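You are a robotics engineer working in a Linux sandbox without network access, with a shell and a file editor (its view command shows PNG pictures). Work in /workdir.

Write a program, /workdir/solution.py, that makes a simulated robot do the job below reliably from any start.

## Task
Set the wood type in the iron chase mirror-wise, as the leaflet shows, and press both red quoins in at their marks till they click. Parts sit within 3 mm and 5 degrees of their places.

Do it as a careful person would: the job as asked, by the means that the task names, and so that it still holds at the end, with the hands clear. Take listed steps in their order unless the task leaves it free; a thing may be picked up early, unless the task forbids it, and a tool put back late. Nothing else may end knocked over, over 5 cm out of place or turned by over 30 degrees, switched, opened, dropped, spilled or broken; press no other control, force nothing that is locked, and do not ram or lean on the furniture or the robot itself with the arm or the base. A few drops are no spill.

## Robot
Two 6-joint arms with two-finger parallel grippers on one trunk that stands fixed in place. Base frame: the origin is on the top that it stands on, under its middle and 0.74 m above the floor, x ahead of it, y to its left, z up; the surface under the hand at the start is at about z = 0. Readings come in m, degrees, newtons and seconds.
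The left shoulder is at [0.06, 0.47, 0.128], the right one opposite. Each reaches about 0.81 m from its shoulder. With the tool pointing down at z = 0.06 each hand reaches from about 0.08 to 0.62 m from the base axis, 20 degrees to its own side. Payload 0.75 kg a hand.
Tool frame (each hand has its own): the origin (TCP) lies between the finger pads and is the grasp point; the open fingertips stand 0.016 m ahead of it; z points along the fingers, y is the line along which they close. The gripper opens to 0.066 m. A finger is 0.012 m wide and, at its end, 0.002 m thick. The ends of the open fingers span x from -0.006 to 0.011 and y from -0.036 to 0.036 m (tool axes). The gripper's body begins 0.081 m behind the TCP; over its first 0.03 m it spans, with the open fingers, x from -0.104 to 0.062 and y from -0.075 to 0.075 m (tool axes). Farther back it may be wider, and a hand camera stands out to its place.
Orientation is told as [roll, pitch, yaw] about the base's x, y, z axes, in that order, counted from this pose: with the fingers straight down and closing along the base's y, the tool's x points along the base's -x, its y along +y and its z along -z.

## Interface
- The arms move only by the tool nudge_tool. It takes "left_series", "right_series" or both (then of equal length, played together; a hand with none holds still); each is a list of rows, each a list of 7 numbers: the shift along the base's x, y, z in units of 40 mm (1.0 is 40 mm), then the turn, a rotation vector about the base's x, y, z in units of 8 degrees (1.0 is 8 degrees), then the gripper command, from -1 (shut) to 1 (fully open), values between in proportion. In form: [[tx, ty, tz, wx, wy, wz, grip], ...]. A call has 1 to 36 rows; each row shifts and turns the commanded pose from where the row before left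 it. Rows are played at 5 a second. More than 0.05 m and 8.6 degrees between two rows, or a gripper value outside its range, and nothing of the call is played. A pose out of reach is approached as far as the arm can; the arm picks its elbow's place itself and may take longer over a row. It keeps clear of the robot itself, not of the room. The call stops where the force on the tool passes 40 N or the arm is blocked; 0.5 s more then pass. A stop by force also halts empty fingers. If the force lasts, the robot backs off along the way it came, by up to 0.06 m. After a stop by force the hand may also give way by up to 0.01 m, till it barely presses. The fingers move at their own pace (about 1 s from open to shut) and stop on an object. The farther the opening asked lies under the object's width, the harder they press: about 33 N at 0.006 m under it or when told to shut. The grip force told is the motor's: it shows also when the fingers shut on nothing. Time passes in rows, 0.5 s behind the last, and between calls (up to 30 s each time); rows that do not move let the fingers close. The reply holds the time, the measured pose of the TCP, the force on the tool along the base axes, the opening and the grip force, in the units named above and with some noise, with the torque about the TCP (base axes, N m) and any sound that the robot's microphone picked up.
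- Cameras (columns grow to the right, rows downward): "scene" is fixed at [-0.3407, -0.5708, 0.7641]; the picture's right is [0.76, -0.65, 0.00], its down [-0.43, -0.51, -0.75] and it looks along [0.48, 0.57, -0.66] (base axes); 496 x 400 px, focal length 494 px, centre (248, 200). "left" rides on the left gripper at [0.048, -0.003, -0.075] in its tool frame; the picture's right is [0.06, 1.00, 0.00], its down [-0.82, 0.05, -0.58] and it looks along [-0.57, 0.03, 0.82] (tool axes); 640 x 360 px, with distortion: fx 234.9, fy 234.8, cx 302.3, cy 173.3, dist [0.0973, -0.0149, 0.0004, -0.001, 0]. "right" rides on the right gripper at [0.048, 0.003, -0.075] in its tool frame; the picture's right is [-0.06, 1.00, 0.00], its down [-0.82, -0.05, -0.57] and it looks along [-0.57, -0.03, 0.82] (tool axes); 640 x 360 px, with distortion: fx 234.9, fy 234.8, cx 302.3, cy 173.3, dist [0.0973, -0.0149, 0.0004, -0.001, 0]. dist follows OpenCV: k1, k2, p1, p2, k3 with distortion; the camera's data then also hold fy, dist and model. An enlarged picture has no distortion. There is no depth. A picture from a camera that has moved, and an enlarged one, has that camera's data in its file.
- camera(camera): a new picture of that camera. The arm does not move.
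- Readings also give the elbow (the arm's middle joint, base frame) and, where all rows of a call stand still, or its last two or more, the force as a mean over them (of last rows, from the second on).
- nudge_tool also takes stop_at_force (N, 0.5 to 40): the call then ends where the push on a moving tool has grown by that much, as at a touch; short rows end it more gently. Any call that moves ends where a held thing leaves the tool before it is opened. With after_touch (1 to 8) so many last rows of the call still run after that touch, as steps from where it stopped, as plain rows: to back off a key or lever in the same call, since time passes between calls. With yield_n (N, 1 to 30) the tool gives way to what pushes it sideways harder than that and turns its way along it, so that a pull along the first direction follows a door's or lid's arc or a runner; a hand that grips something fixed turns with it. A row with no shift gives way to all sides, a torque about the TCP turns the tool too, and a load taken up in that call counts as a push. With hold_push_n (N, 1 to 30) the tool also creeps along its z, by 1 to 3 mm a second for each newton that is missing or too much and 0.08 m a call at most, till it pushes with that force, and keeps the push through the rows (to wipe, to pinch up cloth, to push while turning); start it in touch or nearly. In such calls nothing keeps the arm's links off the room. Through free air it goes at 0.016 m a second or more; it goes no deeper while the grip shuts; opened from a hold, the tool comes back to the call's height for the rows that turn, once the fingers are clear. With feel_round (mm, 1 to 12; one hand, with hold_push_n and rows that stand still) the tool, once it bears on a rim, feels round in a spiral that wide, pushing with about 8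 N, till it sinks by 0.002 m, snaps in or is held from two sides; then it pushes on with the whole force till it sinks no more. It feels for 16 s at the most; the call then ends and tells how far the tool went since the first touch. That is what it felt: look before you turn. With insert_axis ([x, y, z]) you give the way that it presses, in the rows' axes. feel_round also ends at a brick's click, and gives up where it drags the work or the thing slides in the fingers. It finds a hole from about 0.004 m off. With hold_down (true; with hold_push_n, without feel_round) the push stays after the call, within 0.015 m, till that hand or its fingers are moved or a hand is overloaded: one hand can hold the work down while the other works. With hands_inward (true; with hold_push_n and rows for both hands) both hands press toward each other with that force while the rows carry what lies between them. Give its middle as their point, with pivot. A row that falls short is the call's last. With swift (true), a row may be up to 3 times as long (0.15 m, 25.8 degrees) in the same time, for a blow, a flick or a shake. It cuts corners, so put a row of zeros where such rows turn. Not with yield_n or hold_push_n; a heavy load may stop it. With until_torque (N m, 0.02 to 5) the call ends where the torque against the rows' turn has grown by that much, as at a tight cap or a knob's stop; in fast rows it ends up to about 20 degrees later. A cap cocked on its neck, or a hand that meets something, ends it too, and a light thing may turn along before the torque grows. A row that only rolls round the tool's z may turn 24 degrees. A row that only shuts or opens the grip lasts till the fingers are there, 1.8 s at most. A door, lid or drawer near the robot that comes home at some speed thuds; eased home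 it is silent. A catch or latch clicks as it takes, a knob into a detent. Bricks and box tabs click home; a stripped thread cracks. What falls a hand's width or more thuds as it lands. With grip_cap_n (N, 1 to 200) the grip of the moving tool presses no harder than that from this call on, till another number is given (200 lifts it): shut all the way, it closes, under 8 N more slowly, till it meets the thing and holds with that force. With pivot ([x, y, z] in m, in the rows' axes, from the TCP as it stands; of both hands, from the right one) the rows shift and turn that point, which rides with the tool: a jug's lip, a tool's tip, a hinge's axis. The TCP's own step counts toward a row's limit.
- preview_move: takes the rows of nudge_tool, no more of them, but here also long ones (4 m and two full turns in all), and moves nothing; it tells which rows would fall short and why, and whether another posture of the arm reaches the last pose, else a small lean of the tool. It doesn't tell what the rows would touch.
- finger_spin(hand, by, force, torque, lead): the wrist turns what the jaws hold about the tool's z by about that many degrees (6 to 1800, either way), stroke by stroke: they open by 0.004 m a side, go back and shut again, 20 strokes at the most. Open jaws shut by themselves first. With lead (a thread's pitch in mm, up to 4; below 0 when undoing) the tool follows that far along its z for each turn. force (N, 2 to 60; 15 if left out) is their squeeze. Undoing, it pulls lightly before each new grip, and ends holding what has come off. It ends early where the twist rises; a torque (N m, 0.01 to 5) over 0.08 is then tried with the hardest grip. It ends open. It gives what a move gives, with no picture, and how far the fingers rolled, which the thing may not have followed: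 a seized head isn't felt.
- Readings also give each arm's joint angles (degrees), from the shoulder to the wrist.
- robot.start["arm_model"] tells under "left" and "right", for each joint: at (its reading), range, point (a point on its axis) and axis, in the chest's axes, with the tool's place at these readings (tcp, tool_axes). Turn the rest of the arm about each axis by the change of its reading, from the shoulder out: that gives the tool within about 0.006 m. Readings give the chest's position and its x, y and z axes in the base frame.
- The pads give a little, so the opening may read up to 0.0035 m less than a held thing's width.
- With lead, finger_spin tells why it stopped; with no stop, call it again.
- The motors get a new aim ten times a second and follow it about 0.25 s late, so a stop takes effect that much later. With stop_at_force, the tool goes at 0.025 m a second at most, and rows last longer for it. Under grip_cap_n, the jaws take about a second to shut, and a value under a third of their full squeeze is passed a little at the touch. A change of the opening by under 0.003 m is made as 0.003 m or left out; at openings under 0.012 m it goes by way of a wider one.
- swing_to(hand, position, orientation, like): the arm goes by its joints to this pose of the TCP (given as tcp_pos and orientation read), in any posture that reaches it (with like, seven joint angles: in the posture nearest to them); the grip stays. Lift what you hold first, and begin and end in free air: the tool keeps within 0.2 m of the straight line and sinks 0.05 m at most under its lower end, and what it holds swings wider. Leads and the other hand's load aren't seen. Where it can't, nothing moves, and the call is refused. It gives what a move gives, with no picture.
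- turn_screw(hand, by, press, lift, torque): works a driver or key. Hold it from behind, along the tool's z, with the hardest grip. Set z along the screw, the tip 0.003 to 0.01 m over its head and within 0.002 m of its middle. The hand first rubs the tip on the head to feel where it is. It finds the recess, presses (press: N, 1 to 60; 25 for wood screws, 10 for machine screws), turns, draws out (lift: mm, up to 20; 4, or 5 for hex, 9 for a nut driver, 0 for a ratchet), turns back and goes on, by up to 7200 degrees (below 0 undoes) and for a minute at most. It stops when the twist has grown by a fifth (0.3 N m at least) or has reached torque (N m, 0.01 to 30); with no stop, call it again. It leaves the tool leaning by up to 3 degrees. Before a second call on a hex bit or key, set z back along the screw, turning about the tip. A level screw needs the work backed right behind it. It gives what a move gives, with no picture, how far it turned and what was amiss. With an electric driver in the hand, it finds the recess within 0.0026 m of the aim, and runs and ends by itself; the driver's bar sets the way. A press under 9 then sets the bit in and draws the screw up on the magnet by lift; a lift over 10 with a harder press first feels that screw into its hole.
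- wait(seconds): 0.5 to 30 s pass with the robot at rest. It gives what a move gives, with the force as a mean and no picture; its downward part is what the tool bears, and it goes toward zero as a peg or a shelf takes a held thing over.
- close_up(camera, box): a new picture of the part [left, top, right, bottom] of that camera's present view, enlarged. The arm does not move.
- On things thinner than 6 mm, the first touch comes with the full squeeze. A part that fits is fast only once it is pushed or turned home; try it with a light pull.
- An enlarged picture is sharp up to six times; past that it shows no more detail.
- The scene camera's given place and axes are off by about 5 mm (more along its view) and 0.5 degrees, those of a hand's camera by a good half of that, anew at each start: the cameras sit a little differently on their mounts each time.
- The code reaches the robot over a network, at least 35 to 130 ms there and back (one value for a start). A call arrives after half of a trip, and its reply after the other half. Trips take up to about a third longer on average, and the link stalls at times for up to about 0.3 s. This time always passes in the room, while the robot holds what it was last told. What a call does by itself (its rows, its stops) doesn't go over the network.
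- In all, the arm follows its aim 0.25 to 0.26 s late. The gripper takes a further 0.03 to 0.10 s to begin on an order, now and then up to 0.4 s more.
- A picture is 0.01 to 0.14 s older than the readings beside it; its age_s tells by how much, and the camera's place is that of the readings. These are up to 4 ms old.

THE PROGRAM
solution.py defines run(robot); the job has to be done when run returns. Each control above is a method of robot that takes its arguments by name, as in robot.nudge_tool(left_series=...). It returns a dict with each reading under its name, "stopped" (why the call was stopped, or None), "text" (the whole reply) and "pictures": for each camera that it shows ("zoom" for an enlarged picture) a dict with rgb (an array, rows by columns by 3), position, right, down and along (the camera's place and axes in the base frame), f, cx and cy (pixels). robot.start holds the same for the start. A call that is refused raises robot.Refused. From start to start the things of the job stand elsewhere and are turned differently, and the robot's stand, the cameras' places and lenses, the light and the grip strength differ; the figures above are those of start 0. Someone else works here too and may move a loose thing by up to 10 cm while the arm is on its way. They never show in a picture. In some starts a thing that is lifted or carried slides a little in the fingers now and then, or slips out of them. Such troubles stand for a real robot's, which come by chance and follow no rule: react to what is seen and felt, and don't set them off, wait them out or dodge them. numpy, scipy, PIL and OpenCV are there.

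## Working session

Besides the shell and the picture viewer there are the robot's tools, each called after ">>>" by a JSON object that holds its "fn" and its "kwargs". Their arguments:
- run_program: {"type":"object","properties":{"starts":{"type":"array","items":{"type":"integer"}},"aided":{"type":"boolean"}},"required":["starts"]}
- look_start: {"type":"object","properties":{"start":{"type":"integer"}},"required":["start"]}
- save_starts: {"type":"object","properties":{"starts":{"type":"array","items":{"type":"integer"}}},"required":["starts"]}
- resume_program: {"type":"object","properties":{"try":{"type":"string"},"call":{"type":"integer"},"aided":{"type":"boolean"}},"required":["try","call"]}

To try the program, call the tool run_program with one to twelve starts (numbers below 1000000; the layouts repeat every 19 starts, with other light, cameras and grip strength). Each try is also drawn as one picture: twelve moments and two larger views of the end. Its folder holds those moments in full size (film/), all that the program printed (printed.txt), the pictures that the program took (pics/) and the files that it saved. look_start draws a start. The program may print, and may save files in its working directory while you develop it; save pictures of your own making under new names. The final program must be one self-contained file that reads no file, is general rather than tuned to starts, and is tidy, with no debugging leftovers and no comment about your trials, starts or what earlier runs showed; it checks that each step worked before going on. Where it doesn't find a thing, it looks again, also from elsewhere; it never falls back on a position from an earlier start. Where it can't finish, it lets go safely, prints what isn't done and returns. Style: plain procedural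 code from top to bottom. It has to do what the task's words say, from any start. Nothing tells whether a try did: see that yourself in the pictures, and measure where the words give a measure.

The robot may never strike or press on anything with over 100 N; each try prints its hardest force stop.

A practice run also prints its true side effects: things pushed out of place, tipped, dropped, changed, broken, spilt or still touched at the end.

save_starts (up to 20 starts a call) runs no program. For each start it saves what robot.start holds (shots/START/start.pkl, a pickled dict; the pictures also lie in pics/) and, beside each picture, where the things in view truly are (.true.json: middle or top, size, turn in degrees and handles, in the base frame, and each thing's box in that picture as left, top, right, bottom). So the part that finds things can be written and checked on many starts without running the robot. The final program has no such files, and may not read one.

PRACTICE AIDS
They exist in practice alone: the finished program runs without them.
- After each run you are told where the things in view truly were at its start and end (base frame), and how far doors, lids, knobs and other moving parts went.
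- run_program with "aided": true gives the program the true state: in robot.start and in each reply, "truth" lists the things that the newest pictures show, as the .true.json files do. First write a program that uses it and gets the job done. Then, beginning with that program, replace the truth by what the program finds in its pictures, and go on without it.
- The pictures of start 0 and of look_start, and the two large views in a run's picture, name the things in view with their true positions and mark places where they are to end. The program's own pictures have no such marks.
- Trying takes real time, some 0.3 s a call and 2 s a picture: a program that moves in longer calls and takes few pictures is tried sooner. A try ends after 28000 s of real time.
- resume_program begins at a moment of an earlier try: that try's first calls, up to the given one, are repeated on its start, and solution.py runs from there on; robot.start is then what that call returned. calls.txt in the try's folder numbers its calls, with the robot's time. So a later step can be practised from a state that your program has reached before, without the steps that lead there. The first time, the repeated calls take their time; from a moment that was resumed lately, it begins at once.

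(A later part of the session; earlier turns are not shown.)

View /workdir/view/a.png

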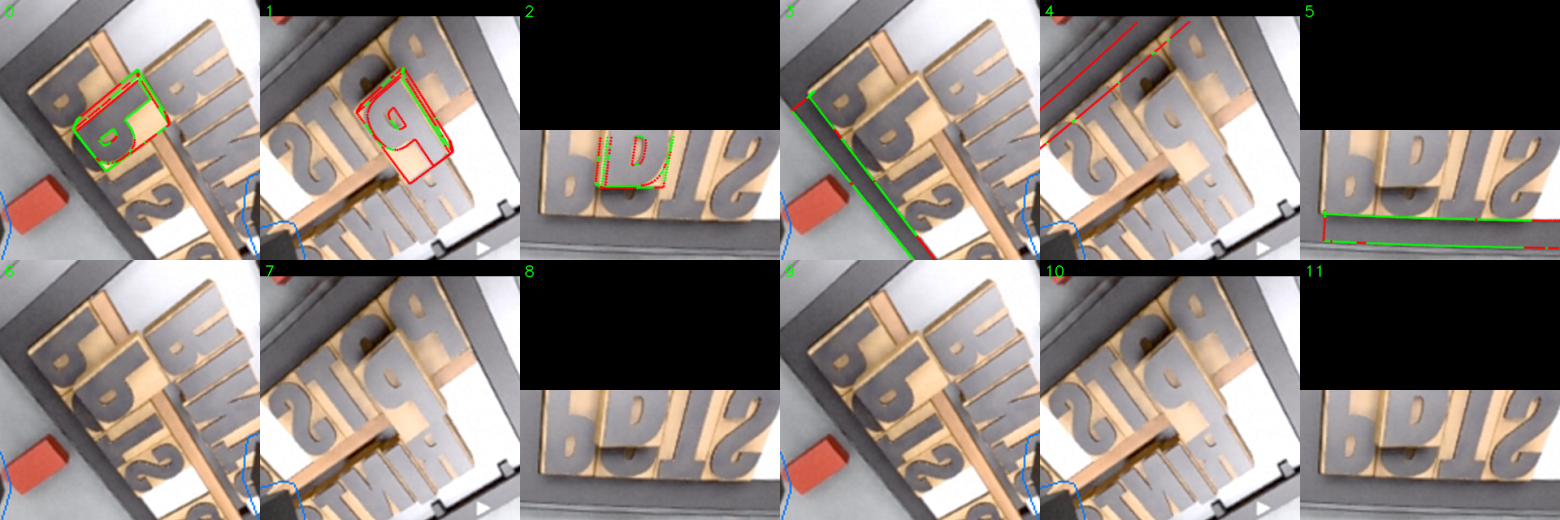

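```bash
cd /workdir; ls; wc -l src/*; cat dev/build.sh; cat src/i_run.py
```

```text
__pycache__
dev
fallback_v1.py
pics
runs
shots
solution.py
src
src_v1
src_v2
src_v3
src_v4
src_v5
src_v6
start0
view
   78 src/a_head.py
  221 src/b_arm.py
  263 src/c_see.py
  170 src/d_chase.py
  367 src/e_parts.py
  292 src/f_plan.py
  155 src/g_hand.py
  187 src/h_set.py
  223 src/i_run.py
 1956 total
#!/bin/bash
# build.sh [tail file]: joins the sources; with a tail file the result is a development build
cd /workdir; cat src/[a-y]_*.py > dev/sol.py
if [ -n "$1" ]; then cat dev/sol.py $1 > solution.py; else grep -vE '^\s+(note|trace|tell)\(' dev/sol.py | sed 's/, hit=hit//' > solution.py; fi
python3 -m py_compile solution.py
# ---------------------------------------------------------------- the job

def new_slot(kind, home, after, short, low, tilt=0, gap=3.5, lean=0, rock=0):
    """Where a part belongs in the chase, and how it goes in after those of the given slots.

    It comes down this much short of its place and a gap to the right of it, till its left end is this
    low over the floor. Tilted (degrees), it rests with its right end on the rim while it slides left.
    It leans (N) on what lies beyond it, and is rocked back (degrees) to give the far finger room.
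    """
    return Record(kind=kind, home=home, after=after, short=short, low=low, tilt=tilt * DEG, gap=gap, lean=lean,
                  rock=rock * DEG, part=None, tries=0, failed=[])


def new_row(kinds, far, short):
    left, slots = BREADTH, []
    for kind in kinds:
        home = upright(far - TYPE_LENGTH / 2, left - 0.25 - kind.size[0] / 2, 0, -np.pi / 2)
        slots.append(new_slot(kind, home, slots[-1:], short, 14 if len(slots) == len(kinds) - 1 else 2.5))
        left -= kind.size[0] + 0.25
    return slots


def new_stages():
    """The slots in the leaflet's order, in groups that are filled and then pushed home together."""
    first, thin, second, thick, quoins = DEPTH - np.cumsum([0, TYPE_LENGTH, THIN.size[1], TYPE_LENGTH, THICK.size[1]])
    row = new_row(FIRST_ROW, first, 6.5)
    groups = (row + [new_slot(THIN, upright((thin + second) / 2, 0, 0, -np.pi / 2), row, 9, 0, 3.3, 6)],
              new_row(SECOND_ROW, second, 9),
              [new_slot(THICK, upright((thick + quoins) / 2, 0, 0, -np.pi / 2), [], 5, 0, 3.3, 6, 1, 8)],
              [new_slot(QUOIN, shift((quoins - DEPTH) / 2, y), [], 0, 2, 6.5, 3.5, 1) for y in (MARK, -MARK)])
    return [Record(slots=slots, pushes=3, measured=True) for slots in groups]


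def look_round(job, spot):
    """Wide views of the table round this spot."""
    arm = min(job.arms, key=lambda arm: np.linalg.norm((spot - arm.shoulder)[:2]))
    line = spot - arm.shoulder
    bearing, radius = -arm.side * np.arctan2(line[1], line[0]) / DEG, np.hypot(*line[:2])
    views = []
    for roll, aside, short in ((0, 0, 0), (90, 0, 0), (-90, 0, 0), (0, 0, 90), (45, -70, -30), (-45, 70, -30)):
        distance = np.clip(radius - short, 190, 480)
        hand = station(arm, bearing + aside / distance / DEG, distance, 170, roll)
        if cost_at(arm, shift(z=-HOVER) @ hand, OPEN, room_without(job, None)) < 20 and trunk_room(hand, OPEN) > 40:
            arm.opening = OPEN
            travel(job, arm, hand)
            views.append(look(arm))
    return views


def choose(job, slot):
    """A loose part that is of the slot's kind, or else the likeliest to be; looks for more where there is none."""
    kind = slot.kind
    while job.lost:
        lost = job.lost.pop()
        views = look_round(job, lost.spot)
        for level in (0, FLOOR):
            find_parts(job, views, lost.kind, level)
    while True:
        loose = [part for part in job.parts if not (part.slot or part.barred) and part.kind.colour == kind.colour]
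        fitting = [part for part in loose if part.kind is kind]
        if fitting:
            return min(fitting, key=lambda part: apart(part.pose, job.chase @ slot.home)[0])
        doubtful = [(max(part.rivals.get(kind.name, 0), 1) / part.merit, part) for part in loose
                    if not part.sure and part.kind.long == kind.long and part.pose[2, 2] > 0.9]
        likeness, part = max(doubtful, key=lambda one: one[0], default=(0, None))
        if likeness > 0.3 * len(job.surveys):
            part.kind = kind
            return part
        if not job.surveys:
            raise Trouble('the %s is nowhere to be seen' % kind.name)
        aside = job.surveys.pop()
        for arm in job.arms:
            arm.opening = OPEN
            travel(job, arm, station(arm, *REST))
            views = survey(arm, aside)
            for level in (0, FLOOR):
                find_parts(job, views, kind, level)


def recover(job):
    """Leaves both hands empty and in free air."""
    for arm in job.arms:
        load = arm.load
        if load and arm.width < span(load.part.kind, load.grip) - 4:
            load.part.pose, arm.load = arm.hand @ inv(load.grip), None
            lose(job, load.part)
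        if arm.load is None and 1 < arm.width < 50 and arm.opening == 0:
            set_jaws(arm, arm.width + 6)
        if arm.hand[2, 3] < 55:
            move(arm, shift(z=60 - arm.hand[2, 3]) @ arm.hand, 40)
        if arm.load:
            kind, room = load.part.kind, room_without(job, load.part)
            rests = [way_down(arm, kind, load.grip, pose, room) for pose, _ in
                     free_rests(job, kind, room, 400, load.grip[:3, 2])]
            rest = min(rests, key=lambda rest: rest.cost)
            if rest.cost == np.inf:
                raise Trouble('there is no room to put the %s down' % kind.name)
            put_down(job, arm, rest)


def stands_ready(job, part, slot):
    """Whether a loose part already stands in the chase as it would after being set down there."""
    place = nearest_like(part.kind, place_of(job, part), slot.home)
    x, y, z = (place - slot.home)[:3, 3]
    return -slot.short - 9 < x < 3 and abs(y) < 10 and abs(z) < 3 and apart(place, slot.home)[1] < 10 * DEG


def fill(job, slot):
    """Brings a part for this slot one step nearer to it."""
    part = choose(job, slot)
    if part.kind is not QUOIN and stands_ready(job, part, slot):
        part.pose = job.chase @ standing(part.kind, nearest_like(part.kind, place_of(job, part), slot.home))
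        slot.part, part.slot = part, slot
        inspect(job, [slot])
        return
    step = plan(job, part, way_in(job, slot)[0], slot.failed)
    tell(part, step)
    slot.failed.append(step)
    part.pose = part.pose @ step.half
    pick_up(job, part, step)
    if step.rest:
        put_down(job, step.arm, step.rest)
    elif lies_flat(part.kind, part.pose):
        hand_over(job, step.arm)
    else:
        insert(job, step.arm, slot)
    slot.failed.pop()


def next_step(job):
    """Does the first thing that is missing; tells whether there was any that is still worth trying."""
    for stage in job.stages:
        for slot in stage.slots:
            if slot.part is None:
                slot.tries += 1
                if slot.tries <= 12:
                    fill(job, slot)
                return slot.tries <= 12
        if not stage.measured:
            inspect(job, stage.slots)
            stage.measured = True
            return True
        short = [slot for slot in stage.slots if slot.kind is not QUOIN and shortfall(job, slot) > 2]
        if short and stage.pushes:
            stage.measured, stage.pushes = False, stage.pushes - 1
            push_home(job, stage.slots[-1:] if stage.slots[-1].kind is THIN else short)
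            for slot in short:
                slot.part.pose = shift(*job.chase[:3, 0] * shortfall(job, slot)) @ slot.part.pose
            return True
    return False


def get_bearings(job, aside):
    """Finds the chase, the leaflet and the parts, and how the cameras and the joints err.

    The views are taken this many degrees aside of their usual places.
    """
    for arm in job.arms:
        calibrate_camera(arm)
    job.views, job.sightings = [view for arm in job.arms for view in survey(arm, aside)], []
    find_chase(job)
    for arm in job.arms:
        arm.elbow_room = SIDE - 30 + arm.side * job.chase[1, 3]
        calibrate_arm(job, arm, aside / 2)
    find_leaflet(job)
    find_parts(job, job.views)


def set_forme(job):
    """Works on while there is something to do; after any trouble it empties its hands and takes stock anew."""
    for _ in range(120):
        try:
            recover(job)
            if not next_step(job):
                return
        except Trouble as trouble:
            job.trouble = trouble


def wind_up(job):
    """Empties the hands, takes a last look at the forme and draws the arms back."""
    for _ in range(3):
        try:
            recover(job)
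            for stage in job.stages:
                inspect(job, [slot for slot in stage.slots if slot.part and slot.kind.size[1] == TYPE_LENGTH])
            for arm in job.arms:
                travel(job, arm, station(arm, *REST))
            return
        except Trouble as trouble:
            job.trouble = trouble


def faults(job):
    """What the forme still lacks."""
    result = []
    for slot in (slot for stage in job.stages for slot in stage.slots):
        distance, angle = apart(place_of(job, slot.part), slot.home) if slot.part else (np.inf, 0)
        if distance > 3 or angle > 5 * DEG:
            result.append('the %s is not in its place' % slot.kind.name)
    locked = job.sounds.count('snap') - job.sounds.count('pop')
    return result + ['%d of the 2 quoins clicked home' % locked] * (locked < 2)


def run(robot):
    sounds = []
    job = Record(arms=[new_arm(robot, 'left', 1, sounds), new_arm(robot, 'right', -1, sounds)], sounds=sounds,
                 parts=[], lost=[], stages=new_stages(), surveys=[2, 6], dice=np.random.default_rng(0), trouble=None)
    for aside in (0, 4, 8):
        try:
            get_bearings(job, aside)
            break
        except Trouble as trouble:
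            job.trouble = trouble
    else:
        print('Not done, no part is set: %s.' % job.trouble)
        return
    set_forme(job)
    wind_up(job)
    if faults(job):
        print('Not done: %s. The last trouble: %s.' % ('; '.join(faults(job)), job.trouble))
    else:
        print('The forme is set, and both quoins have clicked home.')
```

```bash
cd /workdir; cat src/e_parts.py
```

```text
# ---------------------------------------------------------------- the parts

# Each letter's block width, then the loops of its raised face as seen from above, in tenths of a mm.
LETTERS = {
    '&': (35.7, '94 181 48 199 18 201 -12 199 -42 192 -60 184 -80 169 -98 139 -101 119 -100 99 -94 80 -78 55 '
                '-33 19 -62 -31 -87 -4 -118 19 -164 -29 -143 -46 -125 -63 -102 -100 -159 -197 -47 -198 -33 -177 '
                '-13 -189 15 -199 40 -202 70 -201 99 -194 134 -173 158 -136 165 -87 162 -57 150 -24 136 -3 117 14 '
                '91 31 122 89 128 118 121 152 110 169',
          '53 -34 62 -61 64 -96 61 -121 55 -134 38 -143 23 -144 5 -134 -2 -123',
          '10 145 22 138 23 127 16 103 0 75 -12 91 -16 106 -16 121 -12 136 0 145'),
    'E': (22.4, '98 200 98 -200 -98 -200 -98 -123 2 -123 2 -31 -88 -31 -88 46 2 46 2 122 -93 122 -93 200'),
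    'I': (13.8, '55 200 55 -200 -55 -200 -55 200'),
    'K': (33.5, '153 200 153 -200 37 -200 37 -13 -28 -200 -153 -200 -74 18 -140 200 -20 200 37 43 37 200'),
    'N': (32.4, '-148 201 -30 201 -30 10 23 201 148 201 148 -201 30 -201 30 -3 -28 -201 -148 -201'),
    'O': (30.9, '0 201 -42 199 -71 191 -99 178 -114 166 -127 150 -138 122 -141 87 -141 -87 -138 -122 -127 -150 '
                '-114 -166 -99 -178 -71 -191 -42 -199 0 -201 42 -199 71 -191 99 -178 114 -166 127 -150 138 -122 '
                '141 -87 141 87 138 122 127 150 114 166 99 178 71 191 42 199',
          '0 128 14 125 22 117 26 105 26 -105 22 -117 14 -125 0 -128 -14 -125 -22 -117 -26 -105 -26 105 -22 117 '
          '-14 125'),
    'P': (27.9, '125 201 125 -201 23 -201 23 -42 -35 -42 -60 -37 -83 -28 -102 -12 -116 14 -124 48 -126 83 -121 123 '
                '-113 147 -101 169 -82 185 -59 195 -20 201',
          '23 127 23 31 -3 33 -16 40 -20 49 -23 74 -21 104 -15 118 -8 124'),
    'R': (29.5, '134 201 134 -201 23 -201 23 -18 -1 -20 -11 -23 -18 -37 -18 -201 -125 -201 -125 -38 -121 -23 '
                '-110 -5 -91 9 -110 24 -120 35 -128 53 -133 93 -130 123 -125 148 -117 166 -108 178 -91 190 -63 199 '
                '-38 201',
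          '23 126 23 53 -9 54 -17 59 -24 73 -25 98 -21 118 -12 126'),
    'S': (26.3, '20 201 -15 200 -40 197 -76 181 -88 171 -101 150 -110 126 -114 84 -17 84 -17 113 -8 125 1 128 11 127 '
                '20 123 25 114 23 99 13 83 -68 16 -93 -9 -109 -34 -116 -58 -118 -83 -114 -118 -102 -156 -75 -185 '
                '-52 -195 -33 -200 17 -200 52 -194 75 -184 100 -160 112 -133 116 -113 117 -50 23 -50 22 -106 18 -120 '
                '10 -126 -5 -128 -14 -125 -23 -108 -22 -88 -13 -59 8 -37 85 26 108 58 116 87 116 117 104 155 95 167 '
                '77 184 45 197'),
    'T': (24.8, '-110 201 110 201 110 124 50 124 50 -201 -50 -201 -50 124 -110 124')}
BEVEL, TYPE_LENGTH, SHOULDER, TYPE_HEIGHT = 0.6, 42.0, 20.0, 23.0


def new_kind(name, colour, size, solids, marks, half_turns, bevel=BEVEL):
    """A kind of part; it looks the same after a half turn about each of the given axes."""
    half = np.array(size) / 2
    middle = shift(z=half[2])
    outline = rect(-half[0], half[0], -half[1], half[1])
    return new_model(solids, marks, bevel, colour == 'grey', name=name, colour=colour, size=np.array(size),
                     long=size[0] > 60, middle=middle, box=prism(outline, 0, size[2])[0],
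                     corners=np.array([(x, y, z) for x, y in outline for z in (0, size[2])]),
                     turns=[np.eye(4)] + [middle @ turn(axis * np.pi) @ inv(middle) for axis in half_turns])


def plain_kind(name, colour, width, length, height):
    solid, edges = prism(rect(-width / 2, width / 2, -length / 2, length / 2), 0, height)
    return new_kind(name, colour, (width, length, height), [solid], marks_on(np.concatenate(edges), 1), (Z, X, Y),
                    0.28 if colour == 'grey' else BEVEL)


def letter_kind(letter):
    width, *loops = LETTERS[letter]
    loops = [np.array(loop.split(), float).reshape(-1, 2) / 10 for loop in loops]
    face = np.concatenate([prism(loop, 0, TYPE_HEIGHT + BEVEL)[1][0] for loop in loops])
    face[:, 2] = Z
    hull = cv2.approxPolyDP(cv2.convexHull(loops[0].astype(np.float32)), 0.3, True)[:, 0]
    body = plain_kind(letter, 'wood', width, TYPE_LENGTH, SHOULDER)
    return new_kind('letter ' + letter, 'wood', (width, TYPE_LENGTH, TYPE_HEIGHT),
                    body.solids + [prism(hull, SHOULDER, TYPE_HEIGHT)[0]], np.r_[body.marks, marks_on(face, 1)],
                    [Z] * (letter in 'IO'))


def quoin_kind():
    profile = [(-6.4, 0), (6.4, 0), (8, 6), (8, 21), (7, 22), (-7, 22), (-8, 21), (-8, 6)]
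    solid, edges = prism(profile, -22, 22, turn(X * np.pi / 2))
    return new_kind('quoin', 'red', (16, 44, 22), [solid], marks_on(np.concatenate(edges), 1), [Z], 0)


TYPE = {letter: letter_kind(letter) for letter in LETTERS}
WIDE, NARROW = (plain_kind(name + ' spacer', 'grey', width, TYPE_LENGTH, 16)
                for name, width in (('wide', 25.5), ('narrow', 16.3)))
THIN, THICK = (plain_kind(name + ' reglet', 'wood', 171.8, width, 16)
               for name, width in (('thin', 8.4), ('thick', 12.6)))
QUOIN = quoin_kind()
KINDS = [*TYPE.values(), WIDE, NARROW, THIN, THICK, QUOIN]

# The rows of the forme from left to right, as the leaflet shows them from above.
FIRST_ROW = [TYPE['&'], WIDE, *(TYPE[letter] for letter in 'STOP')]
SECOND_ROW = [NARROW, *(TYPE[letter] for letter in 'STNIRP')]


def middle_of(kind, pose):
    return (pose @ kind.middle)[:3, 3]


def grounded(kind, pose, level=0):
    """The pose moved up or down till the part touches this level."""
    return shift(z=level - apply(pose, kind.corners)[:, 2].min()) @ pose


def ways_to_lie(kind, tumbled):
    """The part standing on the origin: upright, and on those other faces that come into question."""
    turns = [0 * Y] + [Y * np.pi / 2] * (tumbled or kind is QUOIN)
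    if tumbled:
        turns += [X * np.pi / 2] + [Y * np.pi] * (len(kind.turns) < 4)
        turns += [-Y * np.pi / 2, -X * np.pi / 2] * (len(kind.turns) < 2)
    return [grounded(kind, turn(vector) @ inv(kind.middle)) for vector in turns]


def looseness(kind, pose, level, height, tilt, yaw):
    """How far a part's pose may be off, told in the base's axes about the part's middle."""
    return carried(inv(pose) @ shift(*middle_of(kind, pose)), sigmas(level, level, height, tilt, tilt, yaw))


def fit_part(view, kind, guess, spread, others=(), reach=3.0):
    """Fits a part, seeking its edges up to reach (mm) from where they are guessed."""
    scale = view.focal[0] / np.linalg.norm(middle_of(kind, guess) - view.camera[:3, 3])
    found = fit(view, kind, guess, spread, np.geomspace(max(4, reach * scale), max(2, 0.6 * scale), 4).round(), others)
    found.kind = kind
    return found


# ---------------------------------------------------------------- what else stands on the table

def column(radius, low, high, T):
    angles = np.arange(8) * np.pi / 4
    return prism(np.c_[np.cos(angles), np.sin(angles)] * radius * 1.05, low, high, T)[0]


def leaflet_model():
    sheet = turn(Y * 30 * DEG) @ turn(-Y * np.pi / 2) @ turn(-Z * np.pi / 2)
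    edges = np.concatenate([prism(outline, -1, 0, sheet)[1][0] for outline in (
        rect(-210, 210, 0, 297), [(-196, 26), (-83, 13), (-74, 87), (-185, 99)],
        [(-61, 38), (54, 26), (61, 100), (-53, 112)], rect(73, 196, 22, 106))])
    tent = prism([(0, 0), (297, 0), (148, 257)], -222, 222, turn(X * np.pi / 2))[0]
    return new_model([], marks_on(edges, 4), tent=tent)


LEAFLET = leaflet_model()
TRUNK = [column(43, 0, 50, np.eye(4)), column(24, 0, 500, shift(z=24) @ turn(-Y * 14 * DEG))] + [
    column(radius, 0, height, shift(60, y)) for y in (470, -470) for radius, height in ((96, 22), (62, 170))]


def grown(solids, margin):
    return [solid + (0, 0, 0, margin) for solid in solids]


def find_leaflet(job):
    """Seeks the leaflet behind the chase; where the views do not agree on it, all that ground is kept clear."""
    def support(pose):
        return sum(merit(fit(view, LEAFLET, pose, sigmas(3, 3, 1.5, 0.3, 0.5, 0.7), (6, 4, 2))) for view in views)

    guess = upright(job.chase[0, 3] + 240, job.chase[1, 3] / 2, 0, 0)
    views = sorted(job.views, key=lambda view: -len(visible_marks(view, LEAFLET, guess)))[:10]
    best = max((search(view, LEAFLET, guess, sigmas(16, 50, 1.5, 0.2, 0.5, 6), 8).pose for view in views), key=support)
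    job.leaflet = (moved(best, LEAFLET.tent) if support(best) > 100
                   else prism(rect(-10, 300, -300, 300), 0, 260, guess)[0])


def solids_of(parts):
    return [moved(part.pose, part.kind.box) for part in parts]


def part_points(kind):
    x, y = (np.linspace(-size / 2, size / 2, int(size / 12) + 2) for size in kind.size[:2])
    return np.stack(np.meshgrid(x, y, (0, kind.size[2])), -1).reshape(-1, 3)


def overlap(part, other):
    """Whether two parts would take up the same room."""
    return any((apply(inv(b.pose) @ a.pose, a.kind.middle[:3, 3] + (part_points(a.kind) - a.kind.middle[:3, 3])
                      * (1 - 6 / a.kind.size)) @ b.kind.box[:, :3].T < b.kind.box[:, 3]).all(1).any()
               for a, b in ((part, other), (other, part)))


def fixtures(job):
    return TRUNK + [job.leaflet] + [moved(job.chase, solid) for solid in CHASE.solids]


# ---------------------------------------------------------------- finding the parts

PLANE = 12          # the height at which pictures are laid flat, above what the parts lie on
WHITE = np.log(255 + 8)         # where glare makes the ground nearly this light, a spacer can be but little lighter


def bare(view, points, solids):
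    """Which of these points the view shows with none of the solids before or behind them."""
    eye = view.camera[:3, 3]
    return ~hidden(eye + (points - eye) * (eye[2] / (eye[2] - points[:, 2:])), eye, solids)


def patches(view, known, level):
    """What a view shows on this level that is neither bare ground nor one of the known solids."""
    eye = view.camera[:3, 3]
    box = (max(eye[0] - 260, -34), min(eye[0] + 260, 620), max(eye[1] - 260, -620), min(eye[1] + 260, 620))
    image, seen = from_above(view, box, level + PLANE, 1)
    if seen.sum() < 5000:
        return []
    inner = cv2.erode(seen.astype(np.uint8), np.ones((9, 9))) > 0
    image = np.log(image + 8)
    usual = np.median(image[seen], axis=0)
    image -= usual
    light = image.mean(2)
    warmth = image[..., 0] - image[..., 2]
    ground = cv2.medianBlur(np.clip(np.where(seen, light, 0) * 100 + 128, 0, 255).astype(np.uint8), 71) / 100 - 1.28
    lighter = light > ground + np.clip((WHITE - usual.mean() - ground) / 2, 0.025, 0.12)
    masks = {'warm': seen & (warmth > 0.26) & (light > -1.7),
             'grey': cv2.erode(np.uint8(seen & lighter & (abs(warmth) < 0.13)), np.ones((7, 7))) > 0}
    result = []
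    for colour, mask in masks.items():
        points = np.c_[box[0] + columns, box[2] + rows, np.full(len(rows), level + PLANE)]
        free = bare(view, points, known)
        mask[rows[~free], columns[~free]] = False
        count, labels = cv2.connectedComponents(cv2.dilate(mask.astype(np.uint8), np.ones((9, 9))))
        for label in range(1, count):
            own = free & (labels[rows, columns] == label)
            if own.sum() < 60 or np.ptp(points[own], axis=0).max() > (100 if colour == 'grey' else 260):
                continue
            red, green, blue = image[rows[own], columns[own]].mean(0)
            cut = (~inner[labels == label]).mean()
            result.append(Record(view=view, points=points[own], size=own.sum(),
                                 colour=colour if colour == 'grey' else 'red' if red + blue > 2 * green + 0.35 else 'wood',
                                 rank=np.hypot(*(points[own].mean(0) - eye)[:2]) + 150 * (cut > 0) + 400 * cut
                                 + 1000 * (colour == 'grey')))
    return result


def match(view, kinds, points, level, fallen, others):
    """Fits of those kinds and poses of a part, lying on this level, that suit the picture round the given points.

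    The fallen kind may lie on any of its faces.
    """
    eye, middle = view.camera[:3, 3], np.round(points.mean(0))
    spots = cv2.convexHull(np.round((points - middle)[:, :2] / 2).clip(-99, 99).astype(np.int32) + 100)
    spots = 2 * (np.argwhere(cv2.fillConvexPoly(np.zeros((200, 200), np.uint8), spots, 1))[:, ::-1] - 100)
    size = abs(spots).max() + 110
    image, seen = from_above(view, (middle[0] - size, middle[0] + size, middle[1] - size, middle[1] + size),
                             level + PLANE, 1)
    maps = np.where(seen, edge_maps(image, 2.5) - 0.4, 0)
    guesses = []
    for kind in kinds:
        sparse = Record(**{**vars(kind), 'marks': kind.marks[::3]})
        for rest in ways_to_lie(kind, kind is fallen):
            tries = []
            for yaw in np.arange(0, 2 * np.pi, 6 / kind.size.max()):
                T = upright(middle[0], middle[1], level, yaw) @ rest
                marks = visible_marks(view, sparse, T)
                ends = apply(T, np.stack([marks[:, 0], marks[:, 0] + marks[:, 1]])) - eye
                flat = (eye + ends * (level + PLANE - eye[2]) / ends[..., 2:] - middle)[..., :2]
                u, v = (np.round(flat[0]).astype(int) + spots[:, None] + size).clip(0, 2 * size - 1).transpose(2, 0, 1)
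                scores = maps[direction_index((flat[1] - flat[0])[:, ::-1] * (1, -1)), v, u].sum(1)
                tries.append((scores.max(), yaw, shift(*spots[scores.argmax()]) @ T))
            _, yaw, _ = best = max(tries, key=lambda one: one[0])
            reverse = max((one for one in tries if np.cos(one[1] - yaw) < 0), key=lambda one: one[0])
            guesses += [(score, kind, T) for score, _, T in (best, reverse)]
    guesses.sort(key=lambda guess: -guess[0])
    return sorted((fit_part(view, kind, T, looseness(kind, T, 2.5, 2, 0.5, 4), others)
                   for rank, (_, kind, T) in enumerate(guesses) if rank < 10 or kind is fallen), key=merit)


def convincing(view, found):
    """Whether a fit lies on enough edges and, for a spacer, on a light grey face."""
    if found.share < 0.55 or found.hits < 1.2 * found.kind.size[:2].sum():
        return False
    if found.kind.colour != 'grey':
        return True
    middle = middle_of(found.kind, found.pose)
    face, table = (np.log(np.median(image[seen], axis=0) + 8) if seen.any() else np.zeros(3) for image, seen in (
        from_above(view, (middle[0] - half, middle[0] + half, middle[1] - half, middle[1] + half),
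                   apply(found.pose, found.kind.corners)[:, 2].max(), half / 12) for half in (6, 60)))
    return (face - table).mean() > np.clip((WHITE - table.mean()) / 3, 0.015, 0.05) and np.ptp(face - table) < 0.13


def recognise(job, views, points, kinds, level, fallen):
    """The part that best explains what several views show at one spot, or None."""
    others = solids_of(job.parts)
    best, rivals = Record(merit=0), {}
    for guess in [found for view in views for found in match(view, kinds, points, level, fallen, others)[-4:]]:
        kind, pose = guess.kind, grounded(guess.kind, guess.pose, level)
        fits = [fit_part(view, kind, pose, looseness(kind, pose, 2.5, 1.5, 0.5, 2), others, 4) for view in views]
        total = sum(map(merit, fits))
        rivals[kind.name] = max(total, rivals.get(kind.name, total))
        good = [found for view, found in zip(views, fits) if convincing(view, found)]
        if good and total > best.merit:
            part = Record(kind=kind, pose=grounded(kind, good[0].pose, level), sure=False, barred=False, slot=None,
                          merit=total, rivals=rivals)
            best = best if any(overlap(part, other) for other in job.parts) else part
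    return best if best.merit > 0 else None


def find_parts(job, views, fallen=None, level=0):
    """Adds the parts, not yet known, that these views show on the table; or a fallen one on the chase's floor."""
    known = [moved(job.chase, solid) for solid in SURROUNDS] if level else grown(fixtures(job), 9)
    waiting = sorted((patch for view in views for patch in patches(view, known, level)
                      if not level or patch.colour == fallen.colour), key=lambda patch: patch.rank)
    while True:
        for patch in waiting:
            patch.points = patch.points[bare(patch.view, patch.points, grown(solids_of(job.parts), 7))]
        waiting = [patch for patch in waiting if len(patch.points) >= np.clip(0.25 * patch.size, 60, 300)]
        if not waiting:
            return
        first = waiting[0]
        alike = [first] + [patch for patch in waiting[1:] if patch.colour == first.colour
                           and np.linalg.norm(patch.points - first.points.mean(0), axis=1).min() < 14][:2]
        points = np.concatenate([patch.points for patch in alike])
        long = np.ptp(points, axis=0).max() > 60
        kinds = [kind for kind in KINDS if kind.colour == first.colour and (long or not kind.long)]
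        part = recognise(job, [patch.view for patch in alike], points, [fallen] if level else kinds, level, fallen)
        if part:
            job.parts.append(part)
        else:
            for patch in alike[:2]:
                patch.points = patch.points[:0]



def relief(job, middle, size):
    """How high the chase and the known parts stand, on a grid of 2 mm that reaches this far round the middle."""
    solids = stacked(solids_of(job.parts) + [moved(job.chase, solid) for solid in CHASE.solids])
    grid = np.stack(np.meshgrid(*[np.arange(-size, size + 1, 2)] * 2, 0, indexing='ij'), -1) + middle
    heights = [(z + 1) * (clearance(grid.reshape(-1, 3) + (z + 0.5) * Z, solids) < 0) for z in range(40)]
    return np.max(heights, axis=0).reshape(grid.shape[:2])


def perches(kind, rest, yaw, spots, heights):
    """For each spot of a relief, the move that takes a part from lying on its middle to resting, maybe aslant, there."""
    half = np.ptp(apply(rest, kind.corners), axis=0)[:2] / 2
    feet = np.stack(np.meshgrid(*[np.linspace(-h, h, int(h / 3) + 2) for h in half], 0), -1).reshape(-1, 3)
    cells = np.round((spots[:, None] + apply(turn(Z * yaw), feet))[..., :2] / 2).astype(int) + len(heights) // 2
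    below, slants = heights[cells[..., 0], cells[..., 1]].astype(np.float32), np.zeros((len(spots), 3))
    for k in np.argsort(-half):
        slopes = np.linspace(-1, 1, 15) * min(0.7, 21 / half[k])
        slope = slopes[(below[:, None] - np.float32(slopes[:, None] * feet[:, k])).max(2).argmin(1)]
        below -= slope[:, None] * feet[:, k]
        slants += np.arcsin(slope)[:, None] * np.cross(turn(Z * yaw)[:3, k], Z)
    moves = np.tile(np.eye(4), (len(spots), 1, 1))
    moves[:, :3, :3], moves[:, :3, 3] = Rotation.from_rotvec(slants).as_matrix(), spots + below.max(1)[:, None] * Z
    return moves


def find_perched(job, views, kind, spot):
    """Adds a part that has fallen near this spot, if the views agree on it; it may lean or lie on other things."""
    middle, reach = spot * (1, 1, 0), 48
    heights = relief(job, middle, 2 * int((reach + np.linalg.norm(kind.size) / 2) / 2 + 2))
    spots = np.stack(np.meshgrid(*[np.arange(-reach, reach + 1, 3)] * 2, 0), -1).reshape(-1, 3)
    maps = [np.pad(np.where(view.covered, 0, edge_maps(view.rgb, 2.5) - 0.4), ((0, 0), (1, 1), (1, 1))) for view in views]
    sparse = Record(**{**vars(kind), 'marks': kind.marks[::len(kind.marks) // 130]})
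    guesses = []
    for rest in ways_to_lie(kind, True):
        for yaw in np.arange(0, np.pi if kind.long else 2 * np.pi, 6 / kind.size.max()):
            poses = shift(*middle) @ perches(kind, rest, yaw, spots, heights) @ turn(Z * yaw) @ rest
            scores, usual = np.zeros(len(spots)), shift(*middle + FLOOR * Z) @ turn(Z * yaw) @ rest
            for view, edges in zip(views, maps):
                marks = visible_marks(view, sparse, usual)
                local = inv(view.camera) @ poses
                pixels = project(view, marks[:, 0] @ local[:, :3, :3].transpose(0, 2, 1) + local[:, None, :3, 3]) + 1.5
                u, v = pixels.clip(0, np.array(edges.shape[:0:-1]) - 1).astype(int).transpose(2, 0, 1)
                scores += edges[direction_index(across(view, usual, marks)[1]), v, u].sum(1)
            guesses.append((scores.max(), poses[scores.argmax()]))
    others, best = solids_of(job.parts) + fixtures(job), Record(merit=0)
    for _, pose in sorted(guesses, key=lambda guess: -guess[0])[:15]:
        for loose in (2.5, 1.5, 0.7):
            fits = [fit_part(view, kind, pose, looseness(kind, pose, 1, 1, 1.5, 1.5) * loose, others) for view in views]
            pose = pose @ twist(np.average([untwist(inv(pose) @ found.pose) for found in fits], axis=0,
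                                           weights=[max(merit(found), 1) for found in fits]))
        part = Record(kind=kind, pose=pose, sure=True, barred=False, slot=None, merit=sum(map(merit, fits)))
        share = sum(found.hits for found in fits) / (sum(found.count for found in fits) + 1)
        trace('perch %.0f %.2f %d' % (part.merit, share, sum(convincing(*one) for one in zip(views, fits))), pose)
        if (part.merit > best.merit and share > 0.62 and sum(convincing(*one) for one in zip(views, fits)) > 1
                and not any(overlap(part, other) for other in job.parts)):
            best = part
    if best.merit:
        job.parts.append(best)
```

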